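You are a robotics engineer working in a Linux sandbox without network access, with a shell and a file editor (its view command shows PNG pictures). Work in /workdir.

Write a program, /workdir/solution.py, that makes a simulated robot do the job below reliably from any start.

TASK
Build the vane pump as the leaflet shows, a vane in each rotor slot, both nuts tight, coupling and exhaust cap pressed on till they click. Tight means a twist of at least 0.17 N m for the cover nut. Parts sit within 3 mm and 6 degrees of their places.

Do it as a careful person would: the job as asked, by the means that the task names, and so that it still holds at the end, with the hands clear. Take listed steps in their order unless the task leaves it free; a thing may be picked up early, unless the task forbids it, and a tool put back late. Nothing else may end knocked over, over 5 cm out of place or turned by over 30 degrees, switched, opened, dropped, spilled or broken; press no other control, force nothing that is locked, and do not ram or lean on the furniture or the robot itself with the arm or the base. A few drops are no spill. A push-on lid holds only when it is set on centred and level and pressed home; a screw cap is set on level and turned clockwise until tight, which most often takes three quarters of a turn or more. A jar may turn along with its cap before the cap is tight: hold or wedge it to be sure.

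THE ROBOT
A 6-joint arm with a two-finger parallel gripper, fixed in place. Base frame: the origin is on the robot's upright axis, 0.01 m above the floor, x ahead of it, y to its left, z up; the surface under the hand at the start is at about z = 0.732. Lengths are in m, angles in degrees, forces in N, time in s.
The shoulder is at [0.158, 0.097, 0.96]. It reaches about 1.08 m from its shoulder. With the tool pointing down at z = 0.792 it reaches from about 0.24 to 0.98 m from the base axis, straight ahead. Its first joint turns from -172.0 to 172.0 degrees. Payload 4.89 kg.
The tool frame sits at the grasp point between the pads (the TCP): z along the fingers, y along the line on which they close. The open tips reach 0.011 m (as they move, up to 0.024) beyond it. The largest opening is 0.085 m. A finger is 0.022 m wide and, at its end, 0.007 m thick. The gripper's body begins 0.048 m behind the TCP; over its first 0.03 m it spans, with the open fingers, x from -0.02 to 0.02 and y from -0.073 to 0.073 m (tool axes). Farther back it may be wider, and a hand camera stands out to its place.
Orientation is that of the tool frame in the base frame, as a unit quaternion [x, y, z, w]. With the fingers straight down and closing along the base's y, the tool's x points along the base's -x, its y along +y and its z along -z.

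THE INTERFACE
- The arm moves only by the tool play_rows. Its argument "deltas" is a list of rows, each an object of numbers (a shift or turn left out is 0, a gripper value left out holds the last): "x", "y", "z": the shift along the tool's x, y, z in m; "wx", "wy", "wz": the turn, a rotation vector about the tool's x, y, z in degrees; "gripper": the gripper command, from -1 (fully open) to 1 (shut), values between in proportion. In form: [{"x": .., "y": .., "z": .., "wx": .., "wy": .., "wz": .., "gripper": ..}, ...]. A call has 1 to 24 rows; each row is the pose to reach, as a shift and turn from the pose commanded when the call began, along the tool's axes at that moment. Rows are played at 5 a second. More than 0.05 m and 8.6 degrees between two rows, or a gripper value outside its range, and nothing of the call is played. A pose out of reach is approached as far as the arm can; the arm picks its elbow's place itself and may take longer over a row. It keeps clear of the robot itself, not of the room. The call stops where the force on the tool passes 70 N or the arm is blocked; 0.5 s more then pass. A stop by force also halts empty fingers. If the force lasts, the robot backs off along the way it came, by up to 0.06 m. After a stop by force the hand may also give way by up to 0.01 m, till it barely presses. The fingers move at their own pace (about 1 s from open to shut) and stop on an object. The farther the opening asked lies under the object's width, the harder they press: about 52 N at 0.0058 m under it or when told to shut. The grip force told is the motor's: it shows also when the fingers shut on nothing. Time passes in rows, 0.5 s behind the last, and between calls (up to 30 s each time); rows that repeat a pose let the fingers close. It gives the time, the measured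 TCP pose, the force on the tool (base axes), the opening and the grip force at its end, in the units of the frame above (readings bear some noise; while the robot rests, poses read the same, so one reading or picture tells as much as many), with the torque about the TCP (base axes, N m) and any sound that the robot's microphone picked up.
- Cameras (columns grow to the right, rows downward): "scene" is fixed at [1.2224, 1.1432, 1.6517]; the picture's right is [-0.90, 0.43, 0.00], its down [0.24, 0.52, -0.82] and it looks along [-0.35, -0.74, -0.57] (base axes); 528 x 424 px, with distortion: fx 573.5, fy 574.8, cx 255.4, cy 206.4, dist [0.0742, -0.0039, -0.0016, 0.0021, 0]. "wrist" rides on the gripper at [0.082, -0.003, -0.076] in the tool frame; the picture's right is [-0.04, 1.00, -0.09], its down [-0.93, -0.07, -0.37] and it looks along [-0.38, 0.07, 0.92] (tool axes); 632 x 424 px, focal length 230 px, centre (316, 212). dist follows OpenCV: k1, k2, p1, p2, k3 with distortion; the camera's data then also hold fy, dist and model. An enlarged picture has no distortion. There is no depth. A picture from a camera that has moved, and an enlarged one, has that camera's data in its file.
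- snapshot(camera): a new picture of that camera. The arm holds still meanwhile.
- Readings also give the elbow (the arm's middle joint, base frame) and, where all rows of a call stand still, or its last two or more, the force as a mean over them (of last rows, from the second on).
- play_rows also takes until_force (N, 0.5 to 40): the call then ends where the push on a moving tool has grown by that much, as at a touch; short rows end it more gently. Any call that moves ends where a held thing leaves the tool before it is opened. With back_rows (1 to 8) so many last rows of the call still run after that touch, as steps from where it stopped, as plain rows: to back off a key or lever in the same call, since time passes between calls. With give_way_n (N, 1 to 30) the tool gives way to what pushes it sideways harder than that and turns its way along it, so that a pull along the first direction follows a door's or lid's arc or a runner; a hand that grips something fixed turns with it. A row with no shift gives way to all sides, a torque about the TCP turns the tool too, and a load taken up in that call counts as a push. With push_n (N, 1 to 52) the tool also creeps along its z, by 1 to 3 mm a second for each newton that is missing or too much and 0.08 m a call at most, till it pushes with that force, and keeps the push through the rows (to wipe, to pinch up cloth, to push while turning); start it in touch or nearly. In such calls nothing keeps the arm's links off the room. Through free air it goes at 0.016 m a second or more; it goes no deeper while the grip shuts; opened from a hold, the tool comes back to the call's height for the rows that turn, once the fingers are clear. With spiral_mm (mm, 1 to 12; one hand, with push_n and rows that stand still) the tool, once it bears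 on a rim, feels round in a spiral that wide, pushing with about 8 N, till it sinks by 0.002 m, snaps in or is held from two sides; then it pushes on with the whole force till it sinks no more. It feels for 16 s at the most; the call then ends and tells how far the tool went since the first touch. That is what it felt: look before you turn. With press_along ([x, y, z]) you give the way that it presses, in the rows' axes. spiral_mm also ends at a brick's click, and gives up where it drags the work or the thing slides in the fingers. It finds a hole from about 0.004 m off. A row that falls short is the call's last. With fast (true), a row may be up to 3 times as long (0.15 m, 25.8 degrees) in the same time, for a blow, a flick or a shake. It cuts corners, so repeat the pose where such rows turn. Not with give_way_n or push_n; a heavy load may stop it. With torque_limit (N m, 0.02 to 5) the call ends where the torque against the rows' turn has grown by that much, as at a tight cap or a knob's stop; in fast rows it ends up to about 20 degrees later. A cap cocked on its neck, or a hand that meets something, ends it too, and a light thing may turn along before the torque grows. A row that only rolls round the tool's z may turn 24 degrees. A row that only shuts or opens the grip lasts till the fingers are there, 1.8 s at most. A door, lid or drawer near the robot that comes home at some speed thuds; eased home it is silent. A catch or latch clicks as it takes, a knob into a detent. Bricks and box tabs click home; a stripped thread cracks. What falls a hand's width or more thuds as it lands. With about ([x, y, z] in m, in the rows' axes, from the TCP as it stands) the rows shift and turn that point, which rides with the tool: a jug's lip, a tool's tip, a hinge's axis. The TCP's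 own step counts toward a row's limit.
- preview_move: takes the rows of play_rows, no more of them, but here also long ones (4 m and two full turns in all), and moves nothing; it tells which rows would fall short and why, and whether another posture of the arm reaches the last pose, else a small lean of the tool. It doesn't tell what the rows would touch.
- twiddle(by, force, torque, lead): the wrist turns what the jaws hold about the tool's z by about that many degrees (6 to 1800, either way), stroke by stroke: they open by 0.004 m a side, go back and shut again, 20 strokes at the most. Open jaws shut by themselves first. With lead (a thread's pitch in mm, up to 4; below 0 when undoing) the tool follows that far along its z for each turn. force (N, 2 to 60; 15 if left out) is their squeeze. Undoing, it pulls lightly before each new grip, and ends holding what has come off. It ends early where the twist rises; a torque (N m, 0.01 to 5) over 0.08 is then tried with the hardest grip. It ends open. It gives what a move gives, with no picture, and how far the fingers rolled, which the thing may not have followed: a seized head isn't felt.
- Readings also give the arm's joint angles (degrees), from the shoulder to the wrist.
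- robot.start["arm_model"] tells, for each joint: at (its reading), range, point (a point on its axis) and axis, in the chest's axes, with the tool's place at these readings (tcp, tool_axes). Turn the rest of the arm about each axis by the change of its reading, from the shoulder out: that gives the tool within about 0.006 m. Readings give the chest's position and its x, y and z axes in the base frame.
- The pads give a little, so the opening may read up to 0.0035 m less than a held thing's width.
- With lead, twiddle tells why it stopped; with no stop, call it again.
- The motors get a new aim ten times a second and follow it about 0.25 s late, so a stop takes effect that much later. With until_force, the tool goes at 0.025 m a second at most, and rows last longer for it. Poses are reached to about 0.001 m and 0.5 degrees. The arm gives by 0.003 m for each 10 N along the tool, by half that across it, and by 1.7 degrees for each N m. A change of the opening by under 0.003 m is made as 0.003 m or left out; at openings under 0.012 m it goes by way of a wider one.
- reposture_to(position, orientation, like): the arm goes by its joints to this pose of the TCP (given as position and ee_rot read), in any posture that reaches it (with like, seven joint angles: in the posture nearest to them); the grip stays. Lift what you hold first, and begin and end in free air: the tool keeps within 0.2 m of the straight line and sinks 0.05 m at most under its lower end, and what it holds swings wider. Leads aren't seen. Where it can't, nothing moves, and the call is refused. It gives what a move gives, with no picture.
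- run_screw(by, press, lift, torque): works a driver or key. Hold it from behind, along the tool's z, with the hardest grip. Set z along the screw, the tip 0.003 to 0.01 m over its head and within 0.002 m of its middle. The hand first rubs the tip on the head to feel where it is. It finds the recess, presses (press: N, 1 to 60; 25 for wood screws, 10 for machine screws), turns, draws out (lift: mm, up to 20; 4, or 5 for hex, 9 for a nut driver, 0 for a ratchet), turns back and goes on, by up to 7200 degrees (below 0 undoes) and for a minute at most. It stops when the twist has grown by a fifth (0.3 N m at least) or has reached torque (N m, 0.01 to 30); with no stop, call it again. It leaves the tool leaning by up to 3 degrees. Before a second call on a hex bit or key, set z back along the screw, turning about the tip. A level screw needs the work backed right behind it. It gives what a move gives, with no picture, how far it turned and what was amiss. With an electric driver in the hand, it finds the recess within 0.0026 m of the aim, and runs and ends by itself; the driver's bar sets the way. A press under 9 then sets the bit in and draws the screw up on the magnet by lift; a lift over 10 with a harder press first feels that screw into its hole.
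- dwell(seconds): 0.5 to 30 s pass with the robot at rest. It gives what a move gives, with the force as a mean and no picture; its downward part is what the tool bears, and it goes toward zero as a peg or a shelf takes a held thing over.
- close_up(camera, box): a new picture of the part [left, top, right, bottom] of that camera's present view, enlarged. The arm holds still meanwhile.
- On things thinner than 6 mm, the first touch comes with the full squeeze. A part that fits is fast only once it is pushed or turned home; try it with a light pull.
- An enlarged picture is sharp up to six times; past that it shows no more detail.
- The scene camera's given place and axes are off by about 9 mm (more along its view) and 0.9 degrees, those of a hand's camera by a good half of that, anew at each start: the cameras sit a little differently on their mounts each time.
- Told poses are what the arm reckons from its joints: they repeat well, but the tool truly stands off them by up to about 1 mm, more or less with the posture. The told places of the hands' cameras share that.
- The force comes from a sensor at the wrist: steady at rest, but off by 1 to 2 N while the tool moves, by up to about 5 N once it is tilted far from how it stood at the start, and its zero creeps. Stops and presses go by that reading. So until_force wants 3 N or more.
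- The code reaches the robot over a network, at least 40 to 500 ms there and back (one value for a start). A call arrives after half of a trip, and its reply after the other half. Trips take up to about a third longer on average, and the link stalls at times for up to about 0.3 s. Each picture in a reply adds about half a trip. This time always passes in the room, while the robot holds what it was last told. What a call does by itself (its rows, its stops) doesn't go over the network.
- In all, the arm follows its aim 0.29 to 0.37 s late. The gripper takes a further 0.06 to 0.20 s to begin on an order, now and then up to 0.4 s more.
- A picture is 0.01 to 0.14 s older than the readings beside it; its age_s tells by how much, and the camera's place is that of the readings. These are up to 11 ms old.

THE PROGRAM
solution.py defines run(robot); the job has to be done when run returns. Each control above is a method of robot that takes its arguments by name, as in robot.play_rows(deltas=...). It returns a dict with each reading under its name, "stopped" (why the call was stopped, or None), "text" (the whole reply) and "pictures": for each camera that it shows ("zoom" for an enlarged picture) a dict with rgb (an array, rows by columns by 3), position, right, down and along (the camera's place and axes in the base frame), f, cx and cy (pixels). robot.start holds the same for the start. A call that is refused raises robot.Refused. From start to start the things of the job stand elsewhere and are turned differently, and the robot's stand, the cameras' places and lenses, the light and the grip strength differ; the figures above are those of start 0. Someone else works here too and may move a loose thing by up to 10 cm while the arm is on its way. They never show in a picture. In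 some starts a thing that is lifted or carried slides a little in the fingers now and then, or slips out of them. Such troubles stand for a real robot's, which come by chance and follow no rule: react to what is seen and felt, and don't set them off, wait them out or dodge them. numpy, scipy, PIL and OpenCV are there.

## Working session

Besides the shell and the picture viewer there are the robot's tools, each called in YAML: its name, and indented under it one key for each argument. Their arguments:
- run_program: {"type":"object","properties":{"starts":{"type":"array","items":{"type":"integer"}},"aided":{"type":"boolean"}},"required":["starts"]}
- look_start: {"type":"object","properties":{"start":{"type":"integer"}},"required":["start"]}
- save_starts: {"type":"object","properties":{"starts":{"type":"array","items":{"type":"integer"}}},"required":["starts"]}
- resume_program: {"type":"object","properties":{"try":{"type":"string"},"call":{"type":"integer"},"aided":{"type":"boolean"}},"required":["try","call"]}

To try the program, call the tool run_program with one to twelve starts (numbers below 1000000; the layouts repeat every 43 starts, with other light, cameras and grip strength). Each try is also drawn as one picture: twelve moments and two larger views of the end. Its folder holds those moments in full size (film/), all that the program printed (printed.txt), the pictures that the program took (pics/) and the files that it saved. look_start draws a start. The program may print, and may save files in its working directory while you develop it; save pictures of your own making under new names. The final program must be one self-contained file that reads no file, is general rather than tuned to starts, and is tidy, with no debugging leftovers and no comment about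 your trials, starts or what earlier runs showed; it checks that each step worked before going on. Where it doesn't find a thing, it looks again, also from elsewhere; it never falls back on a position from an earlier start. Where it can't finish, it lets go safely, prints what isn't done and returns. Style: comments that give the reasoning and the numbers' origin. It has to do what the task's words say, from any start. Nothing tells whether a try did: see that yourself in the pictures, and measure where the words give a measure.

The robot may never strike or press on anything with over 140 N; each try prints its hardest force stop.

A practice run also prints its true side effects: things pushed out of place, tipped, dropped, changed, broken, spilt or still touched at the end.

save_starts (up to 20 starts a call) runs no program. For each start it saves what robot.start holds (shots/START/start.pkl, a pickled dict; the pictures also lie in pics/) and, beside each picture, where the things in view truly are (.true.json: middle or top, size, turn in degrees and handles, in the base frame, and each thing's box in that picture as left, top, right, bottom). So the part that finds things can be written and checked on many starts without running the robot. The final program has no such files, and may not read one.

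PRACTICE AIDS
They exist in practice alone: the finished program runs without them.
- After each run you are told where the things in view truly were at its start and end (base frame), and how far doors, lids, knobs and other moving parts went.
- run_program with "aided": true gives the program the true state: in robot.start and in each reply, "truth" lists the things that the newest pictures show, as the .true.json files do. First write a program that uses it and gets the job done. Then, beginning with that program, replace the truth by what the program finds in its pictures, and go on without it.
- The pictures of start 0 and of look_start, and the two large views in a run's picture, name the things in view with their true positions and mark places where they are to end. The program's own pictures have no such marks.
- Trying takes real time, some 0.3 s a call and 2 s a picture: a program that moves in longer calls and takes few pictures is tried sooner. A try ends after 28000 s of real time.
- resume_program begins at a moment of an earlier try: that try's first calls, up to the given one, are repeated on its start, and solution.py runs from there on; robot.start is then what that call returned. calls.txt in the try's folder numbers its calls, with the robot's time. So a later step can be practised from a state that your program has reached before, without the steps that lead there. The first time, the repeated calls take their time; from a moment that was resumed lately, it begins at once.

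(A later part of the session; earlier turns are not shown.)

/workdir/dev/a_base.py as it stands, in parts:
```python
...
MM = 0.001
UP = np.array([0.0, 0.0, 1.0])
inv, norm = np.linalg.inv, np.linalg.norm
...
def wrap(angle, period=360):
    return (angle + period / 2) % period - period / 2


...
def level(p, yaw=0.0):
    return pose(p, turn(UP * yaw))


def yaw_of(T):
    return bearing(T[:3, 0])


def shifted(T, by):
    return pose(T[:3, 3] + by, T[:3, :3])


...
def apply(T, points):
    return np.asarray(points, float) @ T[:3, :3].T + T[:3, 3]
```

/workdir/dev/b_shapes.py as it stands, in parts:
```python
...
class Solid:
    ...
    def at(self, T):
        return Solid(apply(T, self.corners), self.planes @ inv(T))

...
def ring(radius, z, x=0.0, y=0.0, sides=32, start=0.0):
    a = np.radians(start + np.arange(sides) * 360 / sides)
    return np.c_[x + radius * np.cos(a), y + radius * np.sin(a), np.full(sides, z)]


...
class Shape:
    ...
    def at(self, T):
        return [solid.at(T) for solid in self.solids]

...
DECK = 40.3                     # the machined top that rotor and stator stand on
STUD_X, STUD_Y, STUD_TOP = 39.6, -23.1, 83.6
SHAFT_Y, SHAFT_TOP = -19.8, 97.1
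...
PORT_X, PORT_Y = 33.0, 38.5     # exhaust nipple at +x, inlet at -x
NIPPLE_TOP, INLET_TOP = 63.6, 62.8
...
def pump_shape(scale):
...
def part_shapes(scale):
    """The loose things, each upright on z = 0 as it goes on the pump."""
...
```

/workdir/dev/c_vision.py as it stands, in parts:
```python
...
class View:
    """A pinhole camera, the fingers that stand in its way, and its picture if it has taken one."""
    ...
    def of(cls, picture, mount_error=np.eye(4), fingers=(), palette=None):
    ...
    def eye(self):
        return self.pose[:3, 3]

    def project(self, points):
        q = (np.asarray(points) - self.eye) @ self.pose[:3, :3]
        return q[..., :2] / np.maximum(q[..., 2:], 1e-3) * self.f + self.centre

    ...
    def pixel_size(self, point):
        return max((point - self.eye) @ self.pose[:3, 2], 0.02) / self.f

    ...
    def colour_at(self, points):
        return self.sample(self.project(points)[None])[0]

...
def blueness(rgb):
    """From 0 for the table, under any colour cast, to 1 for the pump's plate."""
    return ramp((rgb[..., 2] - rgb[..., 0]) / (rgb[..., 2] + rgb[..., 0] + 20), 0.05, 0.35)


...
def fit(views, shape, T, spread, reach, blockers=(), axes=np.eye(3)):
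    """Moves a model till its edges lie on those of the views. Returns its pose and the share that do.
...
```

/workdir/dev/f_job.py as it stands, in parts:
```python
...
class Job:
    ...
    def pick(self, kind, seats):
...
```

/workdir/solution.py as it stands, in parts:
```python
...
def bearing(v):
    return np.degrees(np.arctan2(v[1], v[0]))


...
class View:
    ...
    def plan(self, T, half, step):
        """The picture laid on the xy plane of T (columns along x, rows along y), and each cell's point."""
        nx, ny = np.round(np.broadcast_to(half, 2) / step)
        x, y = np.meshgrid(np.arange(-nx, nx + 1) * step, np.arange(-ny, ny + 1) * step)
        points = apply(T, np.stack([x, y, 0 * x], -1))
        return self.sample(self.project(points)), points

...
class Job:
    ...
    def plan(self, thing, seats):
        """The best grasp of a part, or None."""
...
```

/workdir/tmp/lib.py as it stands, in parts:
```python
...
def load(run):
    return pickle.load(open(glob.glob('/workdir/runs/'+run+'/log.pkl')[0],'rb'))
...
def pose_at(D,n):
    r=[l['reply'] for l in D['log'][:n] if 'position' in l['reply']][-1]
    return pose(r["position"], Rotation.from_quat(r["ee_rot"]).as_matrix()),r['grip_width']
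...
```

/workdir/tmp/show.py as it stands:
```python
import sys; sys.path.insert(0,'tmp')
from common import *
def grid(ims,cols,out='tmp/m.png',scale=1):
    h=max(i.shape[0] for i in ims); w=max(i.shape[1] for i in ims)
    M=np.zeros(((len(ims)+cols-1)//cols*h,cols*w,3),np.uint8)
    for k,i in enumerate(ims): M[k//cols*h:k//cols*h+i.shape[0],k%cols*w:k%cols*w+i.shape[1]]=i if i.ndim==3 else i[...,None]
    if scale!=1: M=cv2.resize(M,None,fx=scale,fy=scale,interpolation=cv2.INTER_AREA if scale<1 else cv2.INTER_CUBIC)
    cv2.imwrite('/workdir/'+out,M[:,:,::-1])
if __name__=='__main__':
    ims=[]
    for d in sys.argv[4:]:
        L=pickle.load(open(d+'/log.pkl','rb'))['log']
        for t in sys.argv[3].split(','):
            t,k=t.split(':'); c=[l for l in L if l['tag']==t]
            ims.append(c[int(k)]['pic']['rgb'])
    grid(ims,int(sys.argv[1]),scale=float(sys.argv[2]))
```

View /workdir/runs/044_start42/film.png

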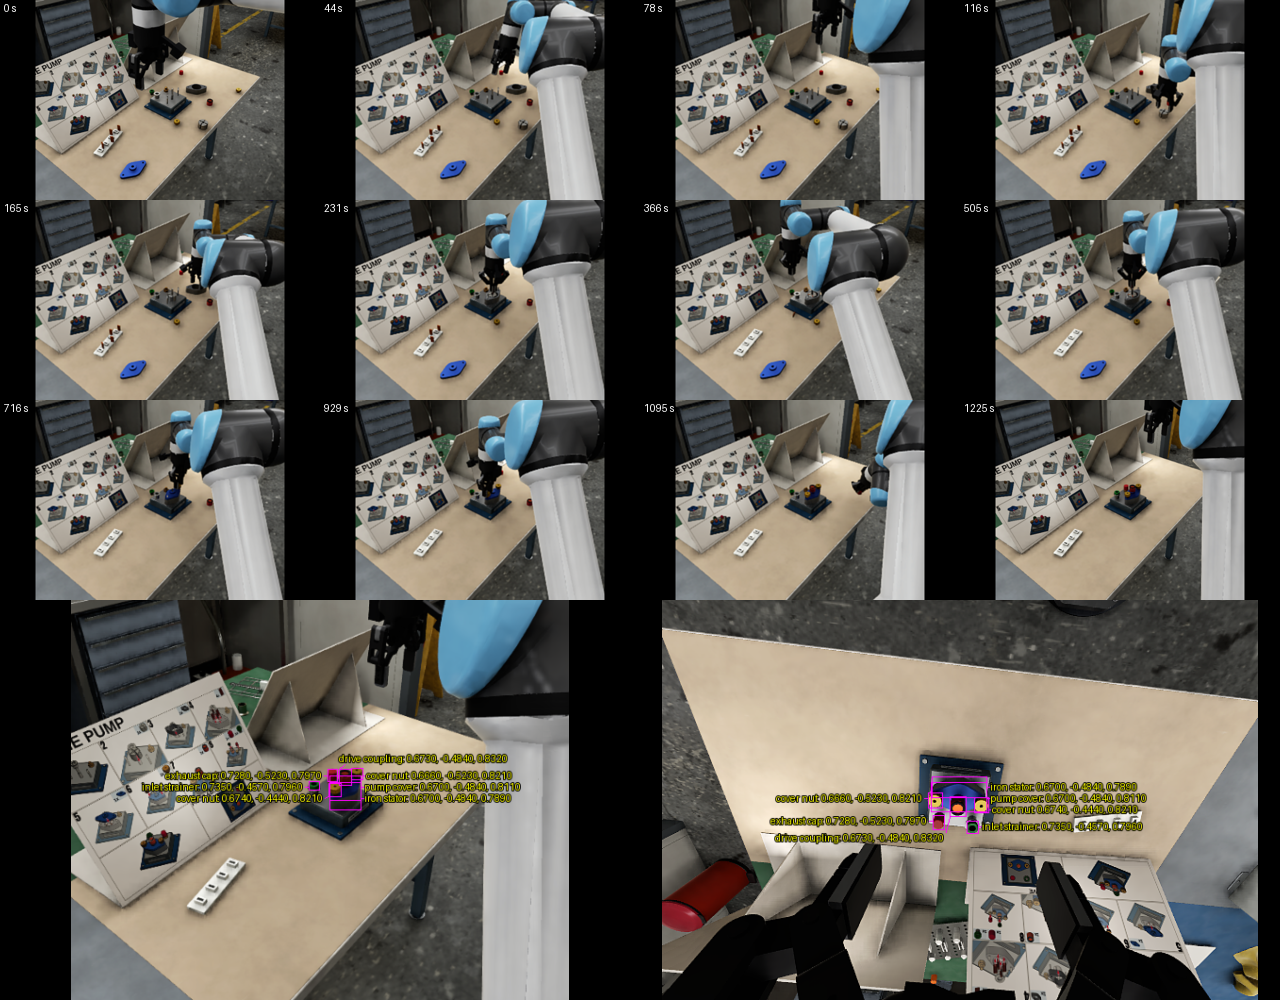

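```bash
cd /workdir; cat runs/044_start1008/pics/005_*.json; cat > tmp/t_ver.py <<'EOF'
from lib import *
import json
E={40:([.7,.163,.798],46,[.7,.162,.821],-134,[.769,.142,.805],[.671,.134,.831],[.729,.192,.831],[.703,.16,.842],[.722,.094,.806]),
41:([.687,.167,.802],-133,[.687,.167,.823],-132,[.755,.15,.809],[.714,.197,.833],[.661,.139,.833],[.69,.165,.844],[.711,.103,.81]),
42:([.67,-.484,.789],84,[.67,-.484,.811],-96,[.735,-.457,.796],[.666,-.523,.821],[.674,-.444,.821],[.673,-.484,.832],[.728,-.523,.797]),
1000:([.758,-.063,.804],84,[.759,-.064,.826],-97,[.823,-.037,.811],[.763,-.024,.836],[.754,-.103,.836],[.762,-.064,.847],[.816,-.103,.812]),
1002:([.722,-.002,.793],-142,[.722,-.002,.816],-142,[.787,-.031,.8],[.754,.023,.826],[.69,-.027,.826],[.724,-.005,.837],[.734,-.072,.801]),
1004:([.817,.157,.789],-133,[.817,.157,.811],-133,[.884,.139,.796],[.844,.186,.821],[.79,.129,.821],[.819,.155,.832],[.839,.092,.797]),
1006:([.759,.017,.794],45,[.759,.017,.816],-135,[.826,-.003,.801],[.787,.045,.826],[.731,-.011,.826],[.761,.015,.837],[.779,-.05,.802]),
1008:([.792,.129,.8],-140,[.792,.129,.821],-140,[.855,.104,.806],[.821,.154,.831],[.762,.104,.831],[.794,.127,.841],[.806,.063,.807]),
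1010:([.853,.075,.8],46,[.853,.075,.822],-134,[.92,.055,.807],[.825,.047,.832],[.881,.103,.832],[.855,.073,.843],[.874,.008,.809]),
1014:([.739,.146,.8],49,[.739,.146,.822],-131,[.805,.131,.807],[.713,.117,.832],[.764,.175,.832],[.741,.144,.842],[.763,.082,.808])}
ims=[]
for n,(st,sy,co,cy,sr,n1,n2,cp,cap) in E.items():
    B=level(st,cy);P=apply(inv(B),[st,co,sr,n1,n2,cp,cap])/MM
    if P[3,0]<0: P[[3,4]]=P[[4,3]]
    N=np.array([[0,STUD_Y,DECK+13.75],[0,STUD_Y,DECK+27.5+8.25],[-PORT_X,PORT_Y,INLET_TOP-13+11],[STUD_X,STUD_Y,76.1+9.65],[-STUD_X,STUD_Y,76.1+9.65],[0,SHAFT_Y,85.6+11.55],[PORT_X,PORT_Y,52+10.15]])
    f=lambda x:(apply(level(x[:3],x[3]),N*x[4])-P).ravel()
    x=least_squares(f,[0,23,-54,0,1]).x
    print(n,'scale %.3f'%x[4],'cover yaw off %.1f stator %.1f'%(-x[3],wrap(sy-cy-x[3],180)),'misses mm',norm(f(x).reshape(-1,3),axis=1).round(1))
    hub=np.array([cp[0],cp[1],st[2]+0.0135]);pick=None
    for j in sorted(glob.glob(f'/workdir/runs/044_start{n}/pics/*zoom*.json')):
        d=json.load(open(j));im=cv2.imread(j[:-4]+'png')[...,::-1]
        v=View.of(dict(d,rgb=im,**{k:d[k] for k in('position','right','down','along','f','cx','cy')}))
        if norm(v.project(hub)-v.size/2)<90 and 0.15<v.eye[2]-hub[2]<0.2 and 50*MM<v.pixel_size(hub)*v.size[1]<75*MM and blueness(v.colour_at(hub+ring(0.016,0))).mean()<0.25: pick=j,im
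    im=cv2.resize(np.ascontiguousarray(pick[1][:,:,::-1]),(447,300))[:,60:387].copy();cv2.putText(im,f"{n} {pick[0].split('/')[-1][:3]}",(4,18),0,0.6,(0,255,255),2);ims.append(im)
cv2.imwrite('/workdir/tmp/vanes_044.png',np.vstack([np.hstack(ims[:5]),np.hstack(ims[5:])]))
EOF
cd tmp; python t_ver.py
```

```text
40 scale 1.031 cover yaw off 0.7 stator 0.7 misses mm [0.4 0.7 0.4 0.7 0.4 0.7 0.7]
41 scale 0.988 cover yaw off 0.3 stator -0.7 misses mm [0.7 0.8 1.  0.5 0.6 0.4 0.8]
42 scale 1.004 cover yaw off -0.1 stator -0.1 misses mm [0.3 0.3 0.3 0.3 0.2 0.4 0.2]
1000 scale 1.000 cover yaw off -0.8 stator 0.2 misses mm [0.7 0.8 0.4 0.3 0.4 0.4 0.3]
1002 scale 1.021 cover yaw off 0.1 stator 0.1 misses mm [0.2 0.3 0.2 0.4 0.5 0.4 0.6]
1004 scale 0.992 cover yaw off 0.4 stator 0.4 misses mm [0.4 0.3 0.2 0.4 0.3 0.4 0.5]
1006 scale 1.001 cover yaw off -0.0 stator 0.0 misses mm [0.1 0.2 0.3 0.2 0.2 0.4 0.3]
1008 scale 0.972 cover yaw off -0.2 stator -0.2 misses mm [0.4 0.2 0.3 0.7 0.6 0.7 0.6]
1010 scale 1.001 cover yaw off 0.7 stator 0.7 misses mm [0.2 0.2 0.1 0.2 0.2 0.6 0.8]
1014 scale 0.977 cover yaw off 0.1 stator 0.1 misses mm [0.5 0.3 0.3 0.7 0.6 0.6 0.4]cat: 'runs/044_start1008/pics/005_*.json': No such file or directory
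```

View /workdir/tmp/vanes_044.png

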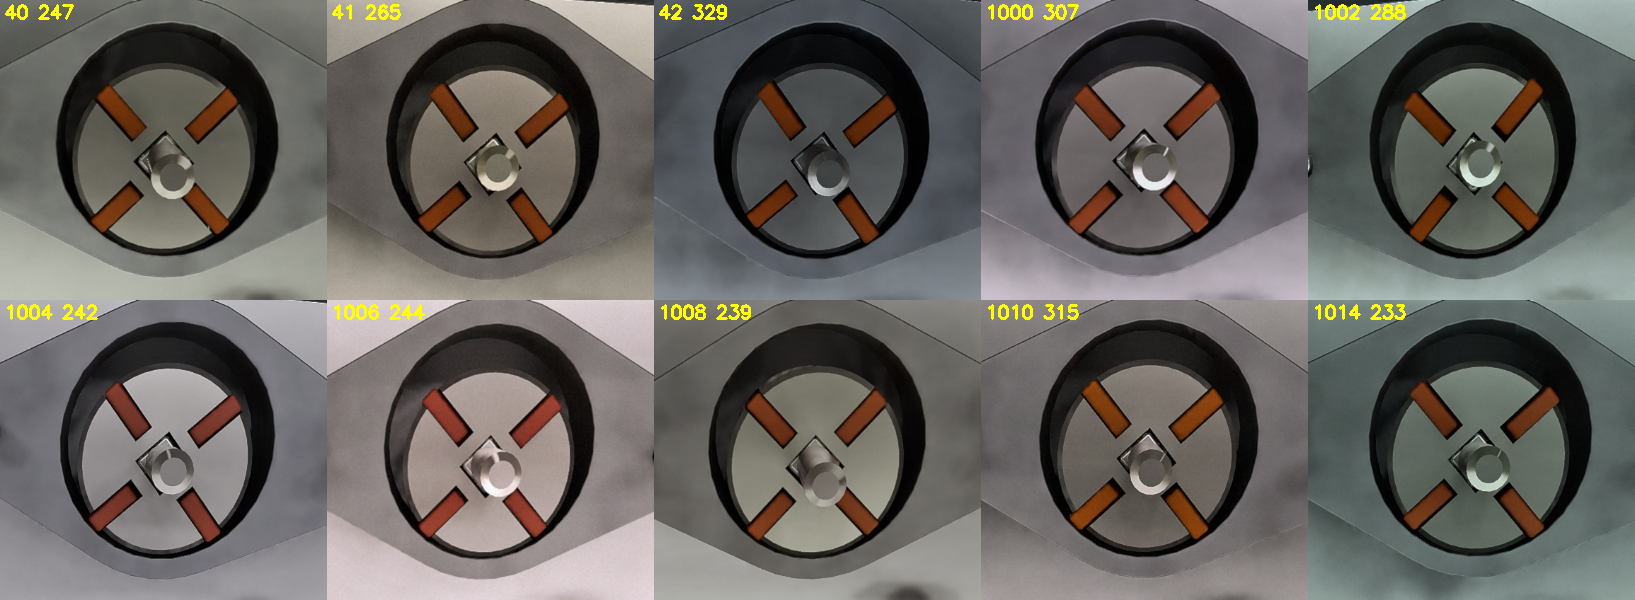

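```bash
cd /workdir/tmp; cat >> t_ver.py <<'EOF'
EOF
cat > t_yaw.py <<'EOF'
from lib import *
import json
exec(open('t_ver.py').read().split('ims=[]')[0])
for n,(st,sy,co,cy,sr,n1,n2,cp,cap) in E.items():
    B=level(st,cy);P=apply(inv(B),[st,co,sr,n1,n2,cp,cap])/MM
    if P[3,0]<0: P[[3,4]]=P[[4,3]]
    N=np.array([[0,STUD_Y,DECK+13.75],[0,STUD_Y,DECK+27.5+8.25],[-PORT_X,PORT_Y,INLET_TOP-13+11],[STUD_X,STUD_Y,76.1+9.65],[-STUD_X,STUD_Y,76.1+9.65],[0,SHAFT_Y,85.6+11.55],[PORT_X,PORT_Y,52+10.15]])
    x=least_squares(lambda x:(apply(level(x[:3],x[3]),N*x[4])-P).ravel(),[0,23,-54,0,1]).x
    Pm=B@level(x[:3]*MM,x[3]);s=x[4];sh=part_shapes(s);R=Pm@level(np.array([0,SHAFT_Y,DECK])*MM*s,45)
    bl=pump_shape(s).at(Pm)+sh['stator'].at(Pm@level(np.array([0,STUD_Y,DECK-1.2])*MM*s))
    hub=apply(R,UP*0.0272*s);o=[]
    for j in sorted(glob.glob(f'/workdir/runs/044_start{n}/pics/*zoom*.json')):
        d=json.load(open(j));im=cv2.imread(j[:-4]+'png')[...,::-1]
        v=View.of(dict(d,rgb=im))
        if norm(v.project(hub)-v.size/2)<90 and 0.15<v.eye[2]-hub[2]<0.2 and 50*MM<v.pixel_size(hub)*v.size[1]<75*MM and blueness(v.colour_at(hub+ring(0.016,0))).mean()<0.25:
            fs=[fit([v],sh['rotor'],shifted(R,[a*MM,b*MM,0]),(4,4,0,0,0,8),3*MM,bl[-1:]) for a in(-5,0,5) for b in(-5,0,5)]
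            T,q=max(fs,key=lambda f:f[1]);o.append(f"{j.split('/')[-1][:3]}:{wrap(yaw_of(T)-yaw_of(R)):.1f}")
    print(n,' '.join(o))
EOF
python t_yaw.py
```

```text
40 096:-0.1 157:-0.0 184:-0.1 211:0.0 239:-0.4 241:-0.1 243:-0.4 245:-0.3 247:-0.4
41 102:0.2 160:-0.5 186:0.1 211:-0.6 238:-0.4 241:-1.1 243:-1.0 245:0.1 247:-0.1 259:4.3 261:3.4 263:1.9 265:1.9
42 110:-0.6 168:-0.8 192:-0.7 238:-0.8 321:-1.1 323:-1.1 325:-0.9 327:-0.9 329:-1.1
1000 103:0.3 178:0.6 202:0.6 242:0.7 299:0.8 301:0.7 303:0.7 305:0.8 307:0.7
1002 160:0.4 189:0.7 247:1.5 249:0.2 268:-0.5 270:-0.6 286:-0.9 288:-1.0
1004 093:-2.3 153:0.4 181:0.5 208:-0.6 233:-0.6 235:-0.5 238:-0.6 240:-0.6 242:-0.5
1006 097:-0.6 151:-0.6 181:-0.6 207:-1.0 236:-0.9 238:-0.9 240:-0.9 242:-0.9 244:-0.9
1008 095:0.0 155:0.5 179:0.4 205:0.4 231:-0.5 233:0.4 235:0.5 237:0.4 239:0.4
1010 100:-0.0 159:-0.1 185:0.2 211:-0.4 285:-0.1 287:-0.0 290:-0.1 292:-0.1 294:0.0 308:0.4 311:0.4 313:-0.1 315:0.3
1014 097:0.1 154:0.1 180:0.1 202:0.2 224:0.5 226:0.5 229:0.5 231:0.5 233:0.5
```

```bash
cd /workdir/tmp; cat > t_yaw2.py <<'EOF'
from lib import *
for run in sys.argv[1:]:
  for d in sorted(glob.glob(f'/workdir/runs/{run}_*')):
    try: D=load(d.split('/')[-1])
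    except Exception as e: continue
    L=D['log'];B=D['B'];s=D['s'];ys=[];after=[]
    for i,l in enumerate(L):
        for t in l['reply'].get('truth') or []:
            if t['name']=='slotted rotor' and norm(apply(inv(B),t['centre'])/MM/s-[0,SHAFT_Y,54])<3:
                y=wrap(t['yaw']-yaw_of(B)-45,90);ys.append(y)
                if l['tag']=='walk_in' and i+1<len(L) and L[i+1]['tag']!='walk_in': after.append(round(y))
    if ys: print(d.split('/')[-1],'range %.1f..%.1f last %.1f'%(min(ys),max(ys),ys[-1]),'after walks',after)
EOF
python t_yaw2.py 035 036 037 040 043
sed -e 's/for n,(st,sy,co,cy,sr,n1,n2,cp,cap) in E.items():/for n,(st,sy,co,cy,sr,n1,n2,cp,cap) in [(41,E[41])]:/' -e 's/T,q=max(fs,key=lambda f:f\[1\]);o.append(f"{/T,q=max(fs,key=lambda f:f[1]);T,q=fit([v],sh["rotor"],T,(1,1,0,0,0,4),1.0*MM);o.append(f"q{q:.2f} {/' t_yaw.py > t_yaw3.py; python t_yaw3.py; sed -n 245,268p ../runs/044_start41/calls.txt | tr '\n' ';'
```

```text
035_start17 range -0.7..1.3 last -0.7 after walks []
035_start19 range -1.0..-0.0 last -1.0 after walks []
036_start17 range -0.7..1.3 last 0.3 after walks []
036_start19 range -4.3..-0.3 last -0.3 after walks []
037_start10 range -0.1..-0.1 last -0.1 after walks []
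037_start15 range -0.0..-0.0 last -0.0 after walks []
037_start16 range -1.2..-0.2 last -1.2 after walks [-1]
037_start21 range -0.2..-0.2 last -0.2 after walks []
037_start22 range -0.5..0.5 last -0.5 after walks []
037_start26 range 0.3..0.3 last 0.3 after walks []
037_start31 range -0.5..0.5 last 0.5 after walks [0]
037_start9 range -1.0..0.0 last 0.0 after walks [0, 0]
040_start37 range -1.3..1.7 last -1.3 after walks [-1]
040_start44 range -0.1..-0.1 last -0.1 after walks []
040_start48 range -0.2..0.8 last -0.2 after walks []
040_start50 range 0.3..0.3 last 0.3 after walks []
040_start60 range -0.8..1.2 last 0.2 after walks [0]
040_start62 range -1.2..-0.2 last -0.2 after walks [0, 0, 0]
043_start12 range -0.6..0.4 last -0.6 after walks []
043_start18 range -0.2..-0.2 last -0.2 after walks []
043_start20 range -0.2..0.8 last 0.8 after walks []
043_start23 range -0.2..0.8 last 0.8 after walks []
043_start37 range -0.3..0.7 last -0.3 after walks []
043_start5 range 0.7..0.7 last 0.7 after walks []
41 q0.46 102:0.2 q0.34 160:-0.0 q0.41 186:-0.1 q0.43 211:-1.1 q0.50 238:0.3 q0.42 241:-1.0 q0.45 243:0.1 q0.46 245:0.2 q0.39 247:0.1 q0.29 259:4.5 q0.21 261:4.5 q0.31 263:2.0 q0.30 265:2.0
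245 425.1 s play_rows;246 425.5 s close_up;247 428.2 s play_rows;248 429.7 s play_rows;249 431.2 s play_rows;250 433.5 s play_rows;251 435.8 s play_rows;252 437.9 s play_rows;253 439.7 s play_rows;254 443.2 s play_rows;255 443.5 s close_up;256 445.4 s play_rows;257 445.7 s close_up;258 447.3 s play_rows;259 448.9 s play_rows;260 450.4 s play_rows;261 451.9 s play_rows;262 455.1 s play_rows;263 457.4 s play_rows;264 459.6 s play_rows;265 463.5 s play_rows;266 463.8 s close_up;267 466.8 s play_rows;268 467.1 s close_up;
```

```bash
cd /workdir/tmp; cat > t_yaw4.py <<'EOF'
from lib import *
import json
hub=np.array([.69,.165,.8155]);yaw=-132.3
for k in (259,261,263,265):
    j=glob.glob(f'/workdir/runs/044_start41/pics/{k}_*zoom*.json')[0]
    v=View.of(dict(json.load(open(j)),rgb=cv2.imread(j[:-4]+'png')[...,::-1]))
    im,pts=v.plan(level(hub,yaw+45),0.03,0.1*MM)
    m=np.uint8((im[...,0]>1.5*im[...,1])&(im[...,0]>60));n,lab,st,c=cv2.connectedComponentsWithStats(m)
    c=c[1:][np.argsort(-st[1:,4])[:4]]*0.1;c-=c.mean(0);c=c[np.argsort(wrap(bearing(c.T)+45))]
    print(k,[round(wrap(bearing(c[i]-c[i+2]),90),1) for i in(0,1)],'radii',norm(c,axis=1).round(1))
EOF
python t_yaw4.py; cd ..; cmp solution.py runs/044_start40/solution.py && echo same; grep -n -E "open\(|pickle|truth|imwrite|sleep" solution.py; python - <<'EOF'
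import cv2,glob,numpy as np
ims=[]
for n in (40,41,42,1000,1002,1004,1006,1008,1010,1014):
    im=cv2.resize(cv2.imread(sorted(glob.glob(f'/workdir/runs/044_start{n}/film/*.png'))[-1]),(380,305));cv2.putText(im,str(n),(4,18),0,0.6,(0,255,255),2);ims.append(im)
cv2.imwrite('/workdir/tmp/ends_044.png',np.vstack([np.hstack(ims[:5]),np.hstack(ims[5:])]))
EOF
```

```text
259 [np.float64(-1.3), np.float64(-1.4)] radii [14.2 14.  14.5 14.4]
261 [np.float64(-1.3), np.float64(-1.4)] radii [14.3 14.5 14.6 14.6]
263 [np.float64(-1.3), np.float64(-1.4)] radii [14.3 14.  14.5 14.5]
265 [np.float64(-1.3), np.float64(-1.5)] radii [14.3 14.1 14.6 14.5]
same
```

View /workdir/tmp/ends_044.png

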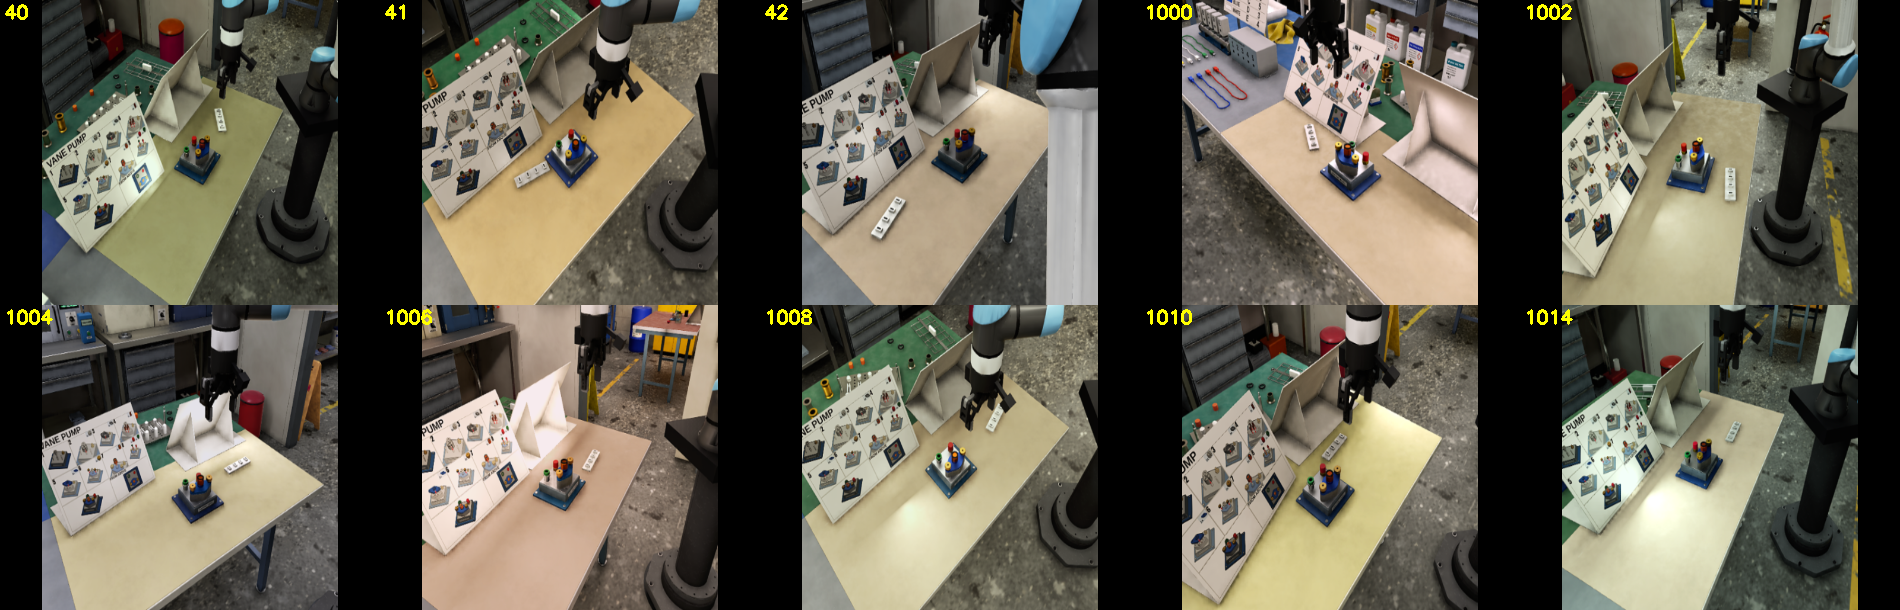

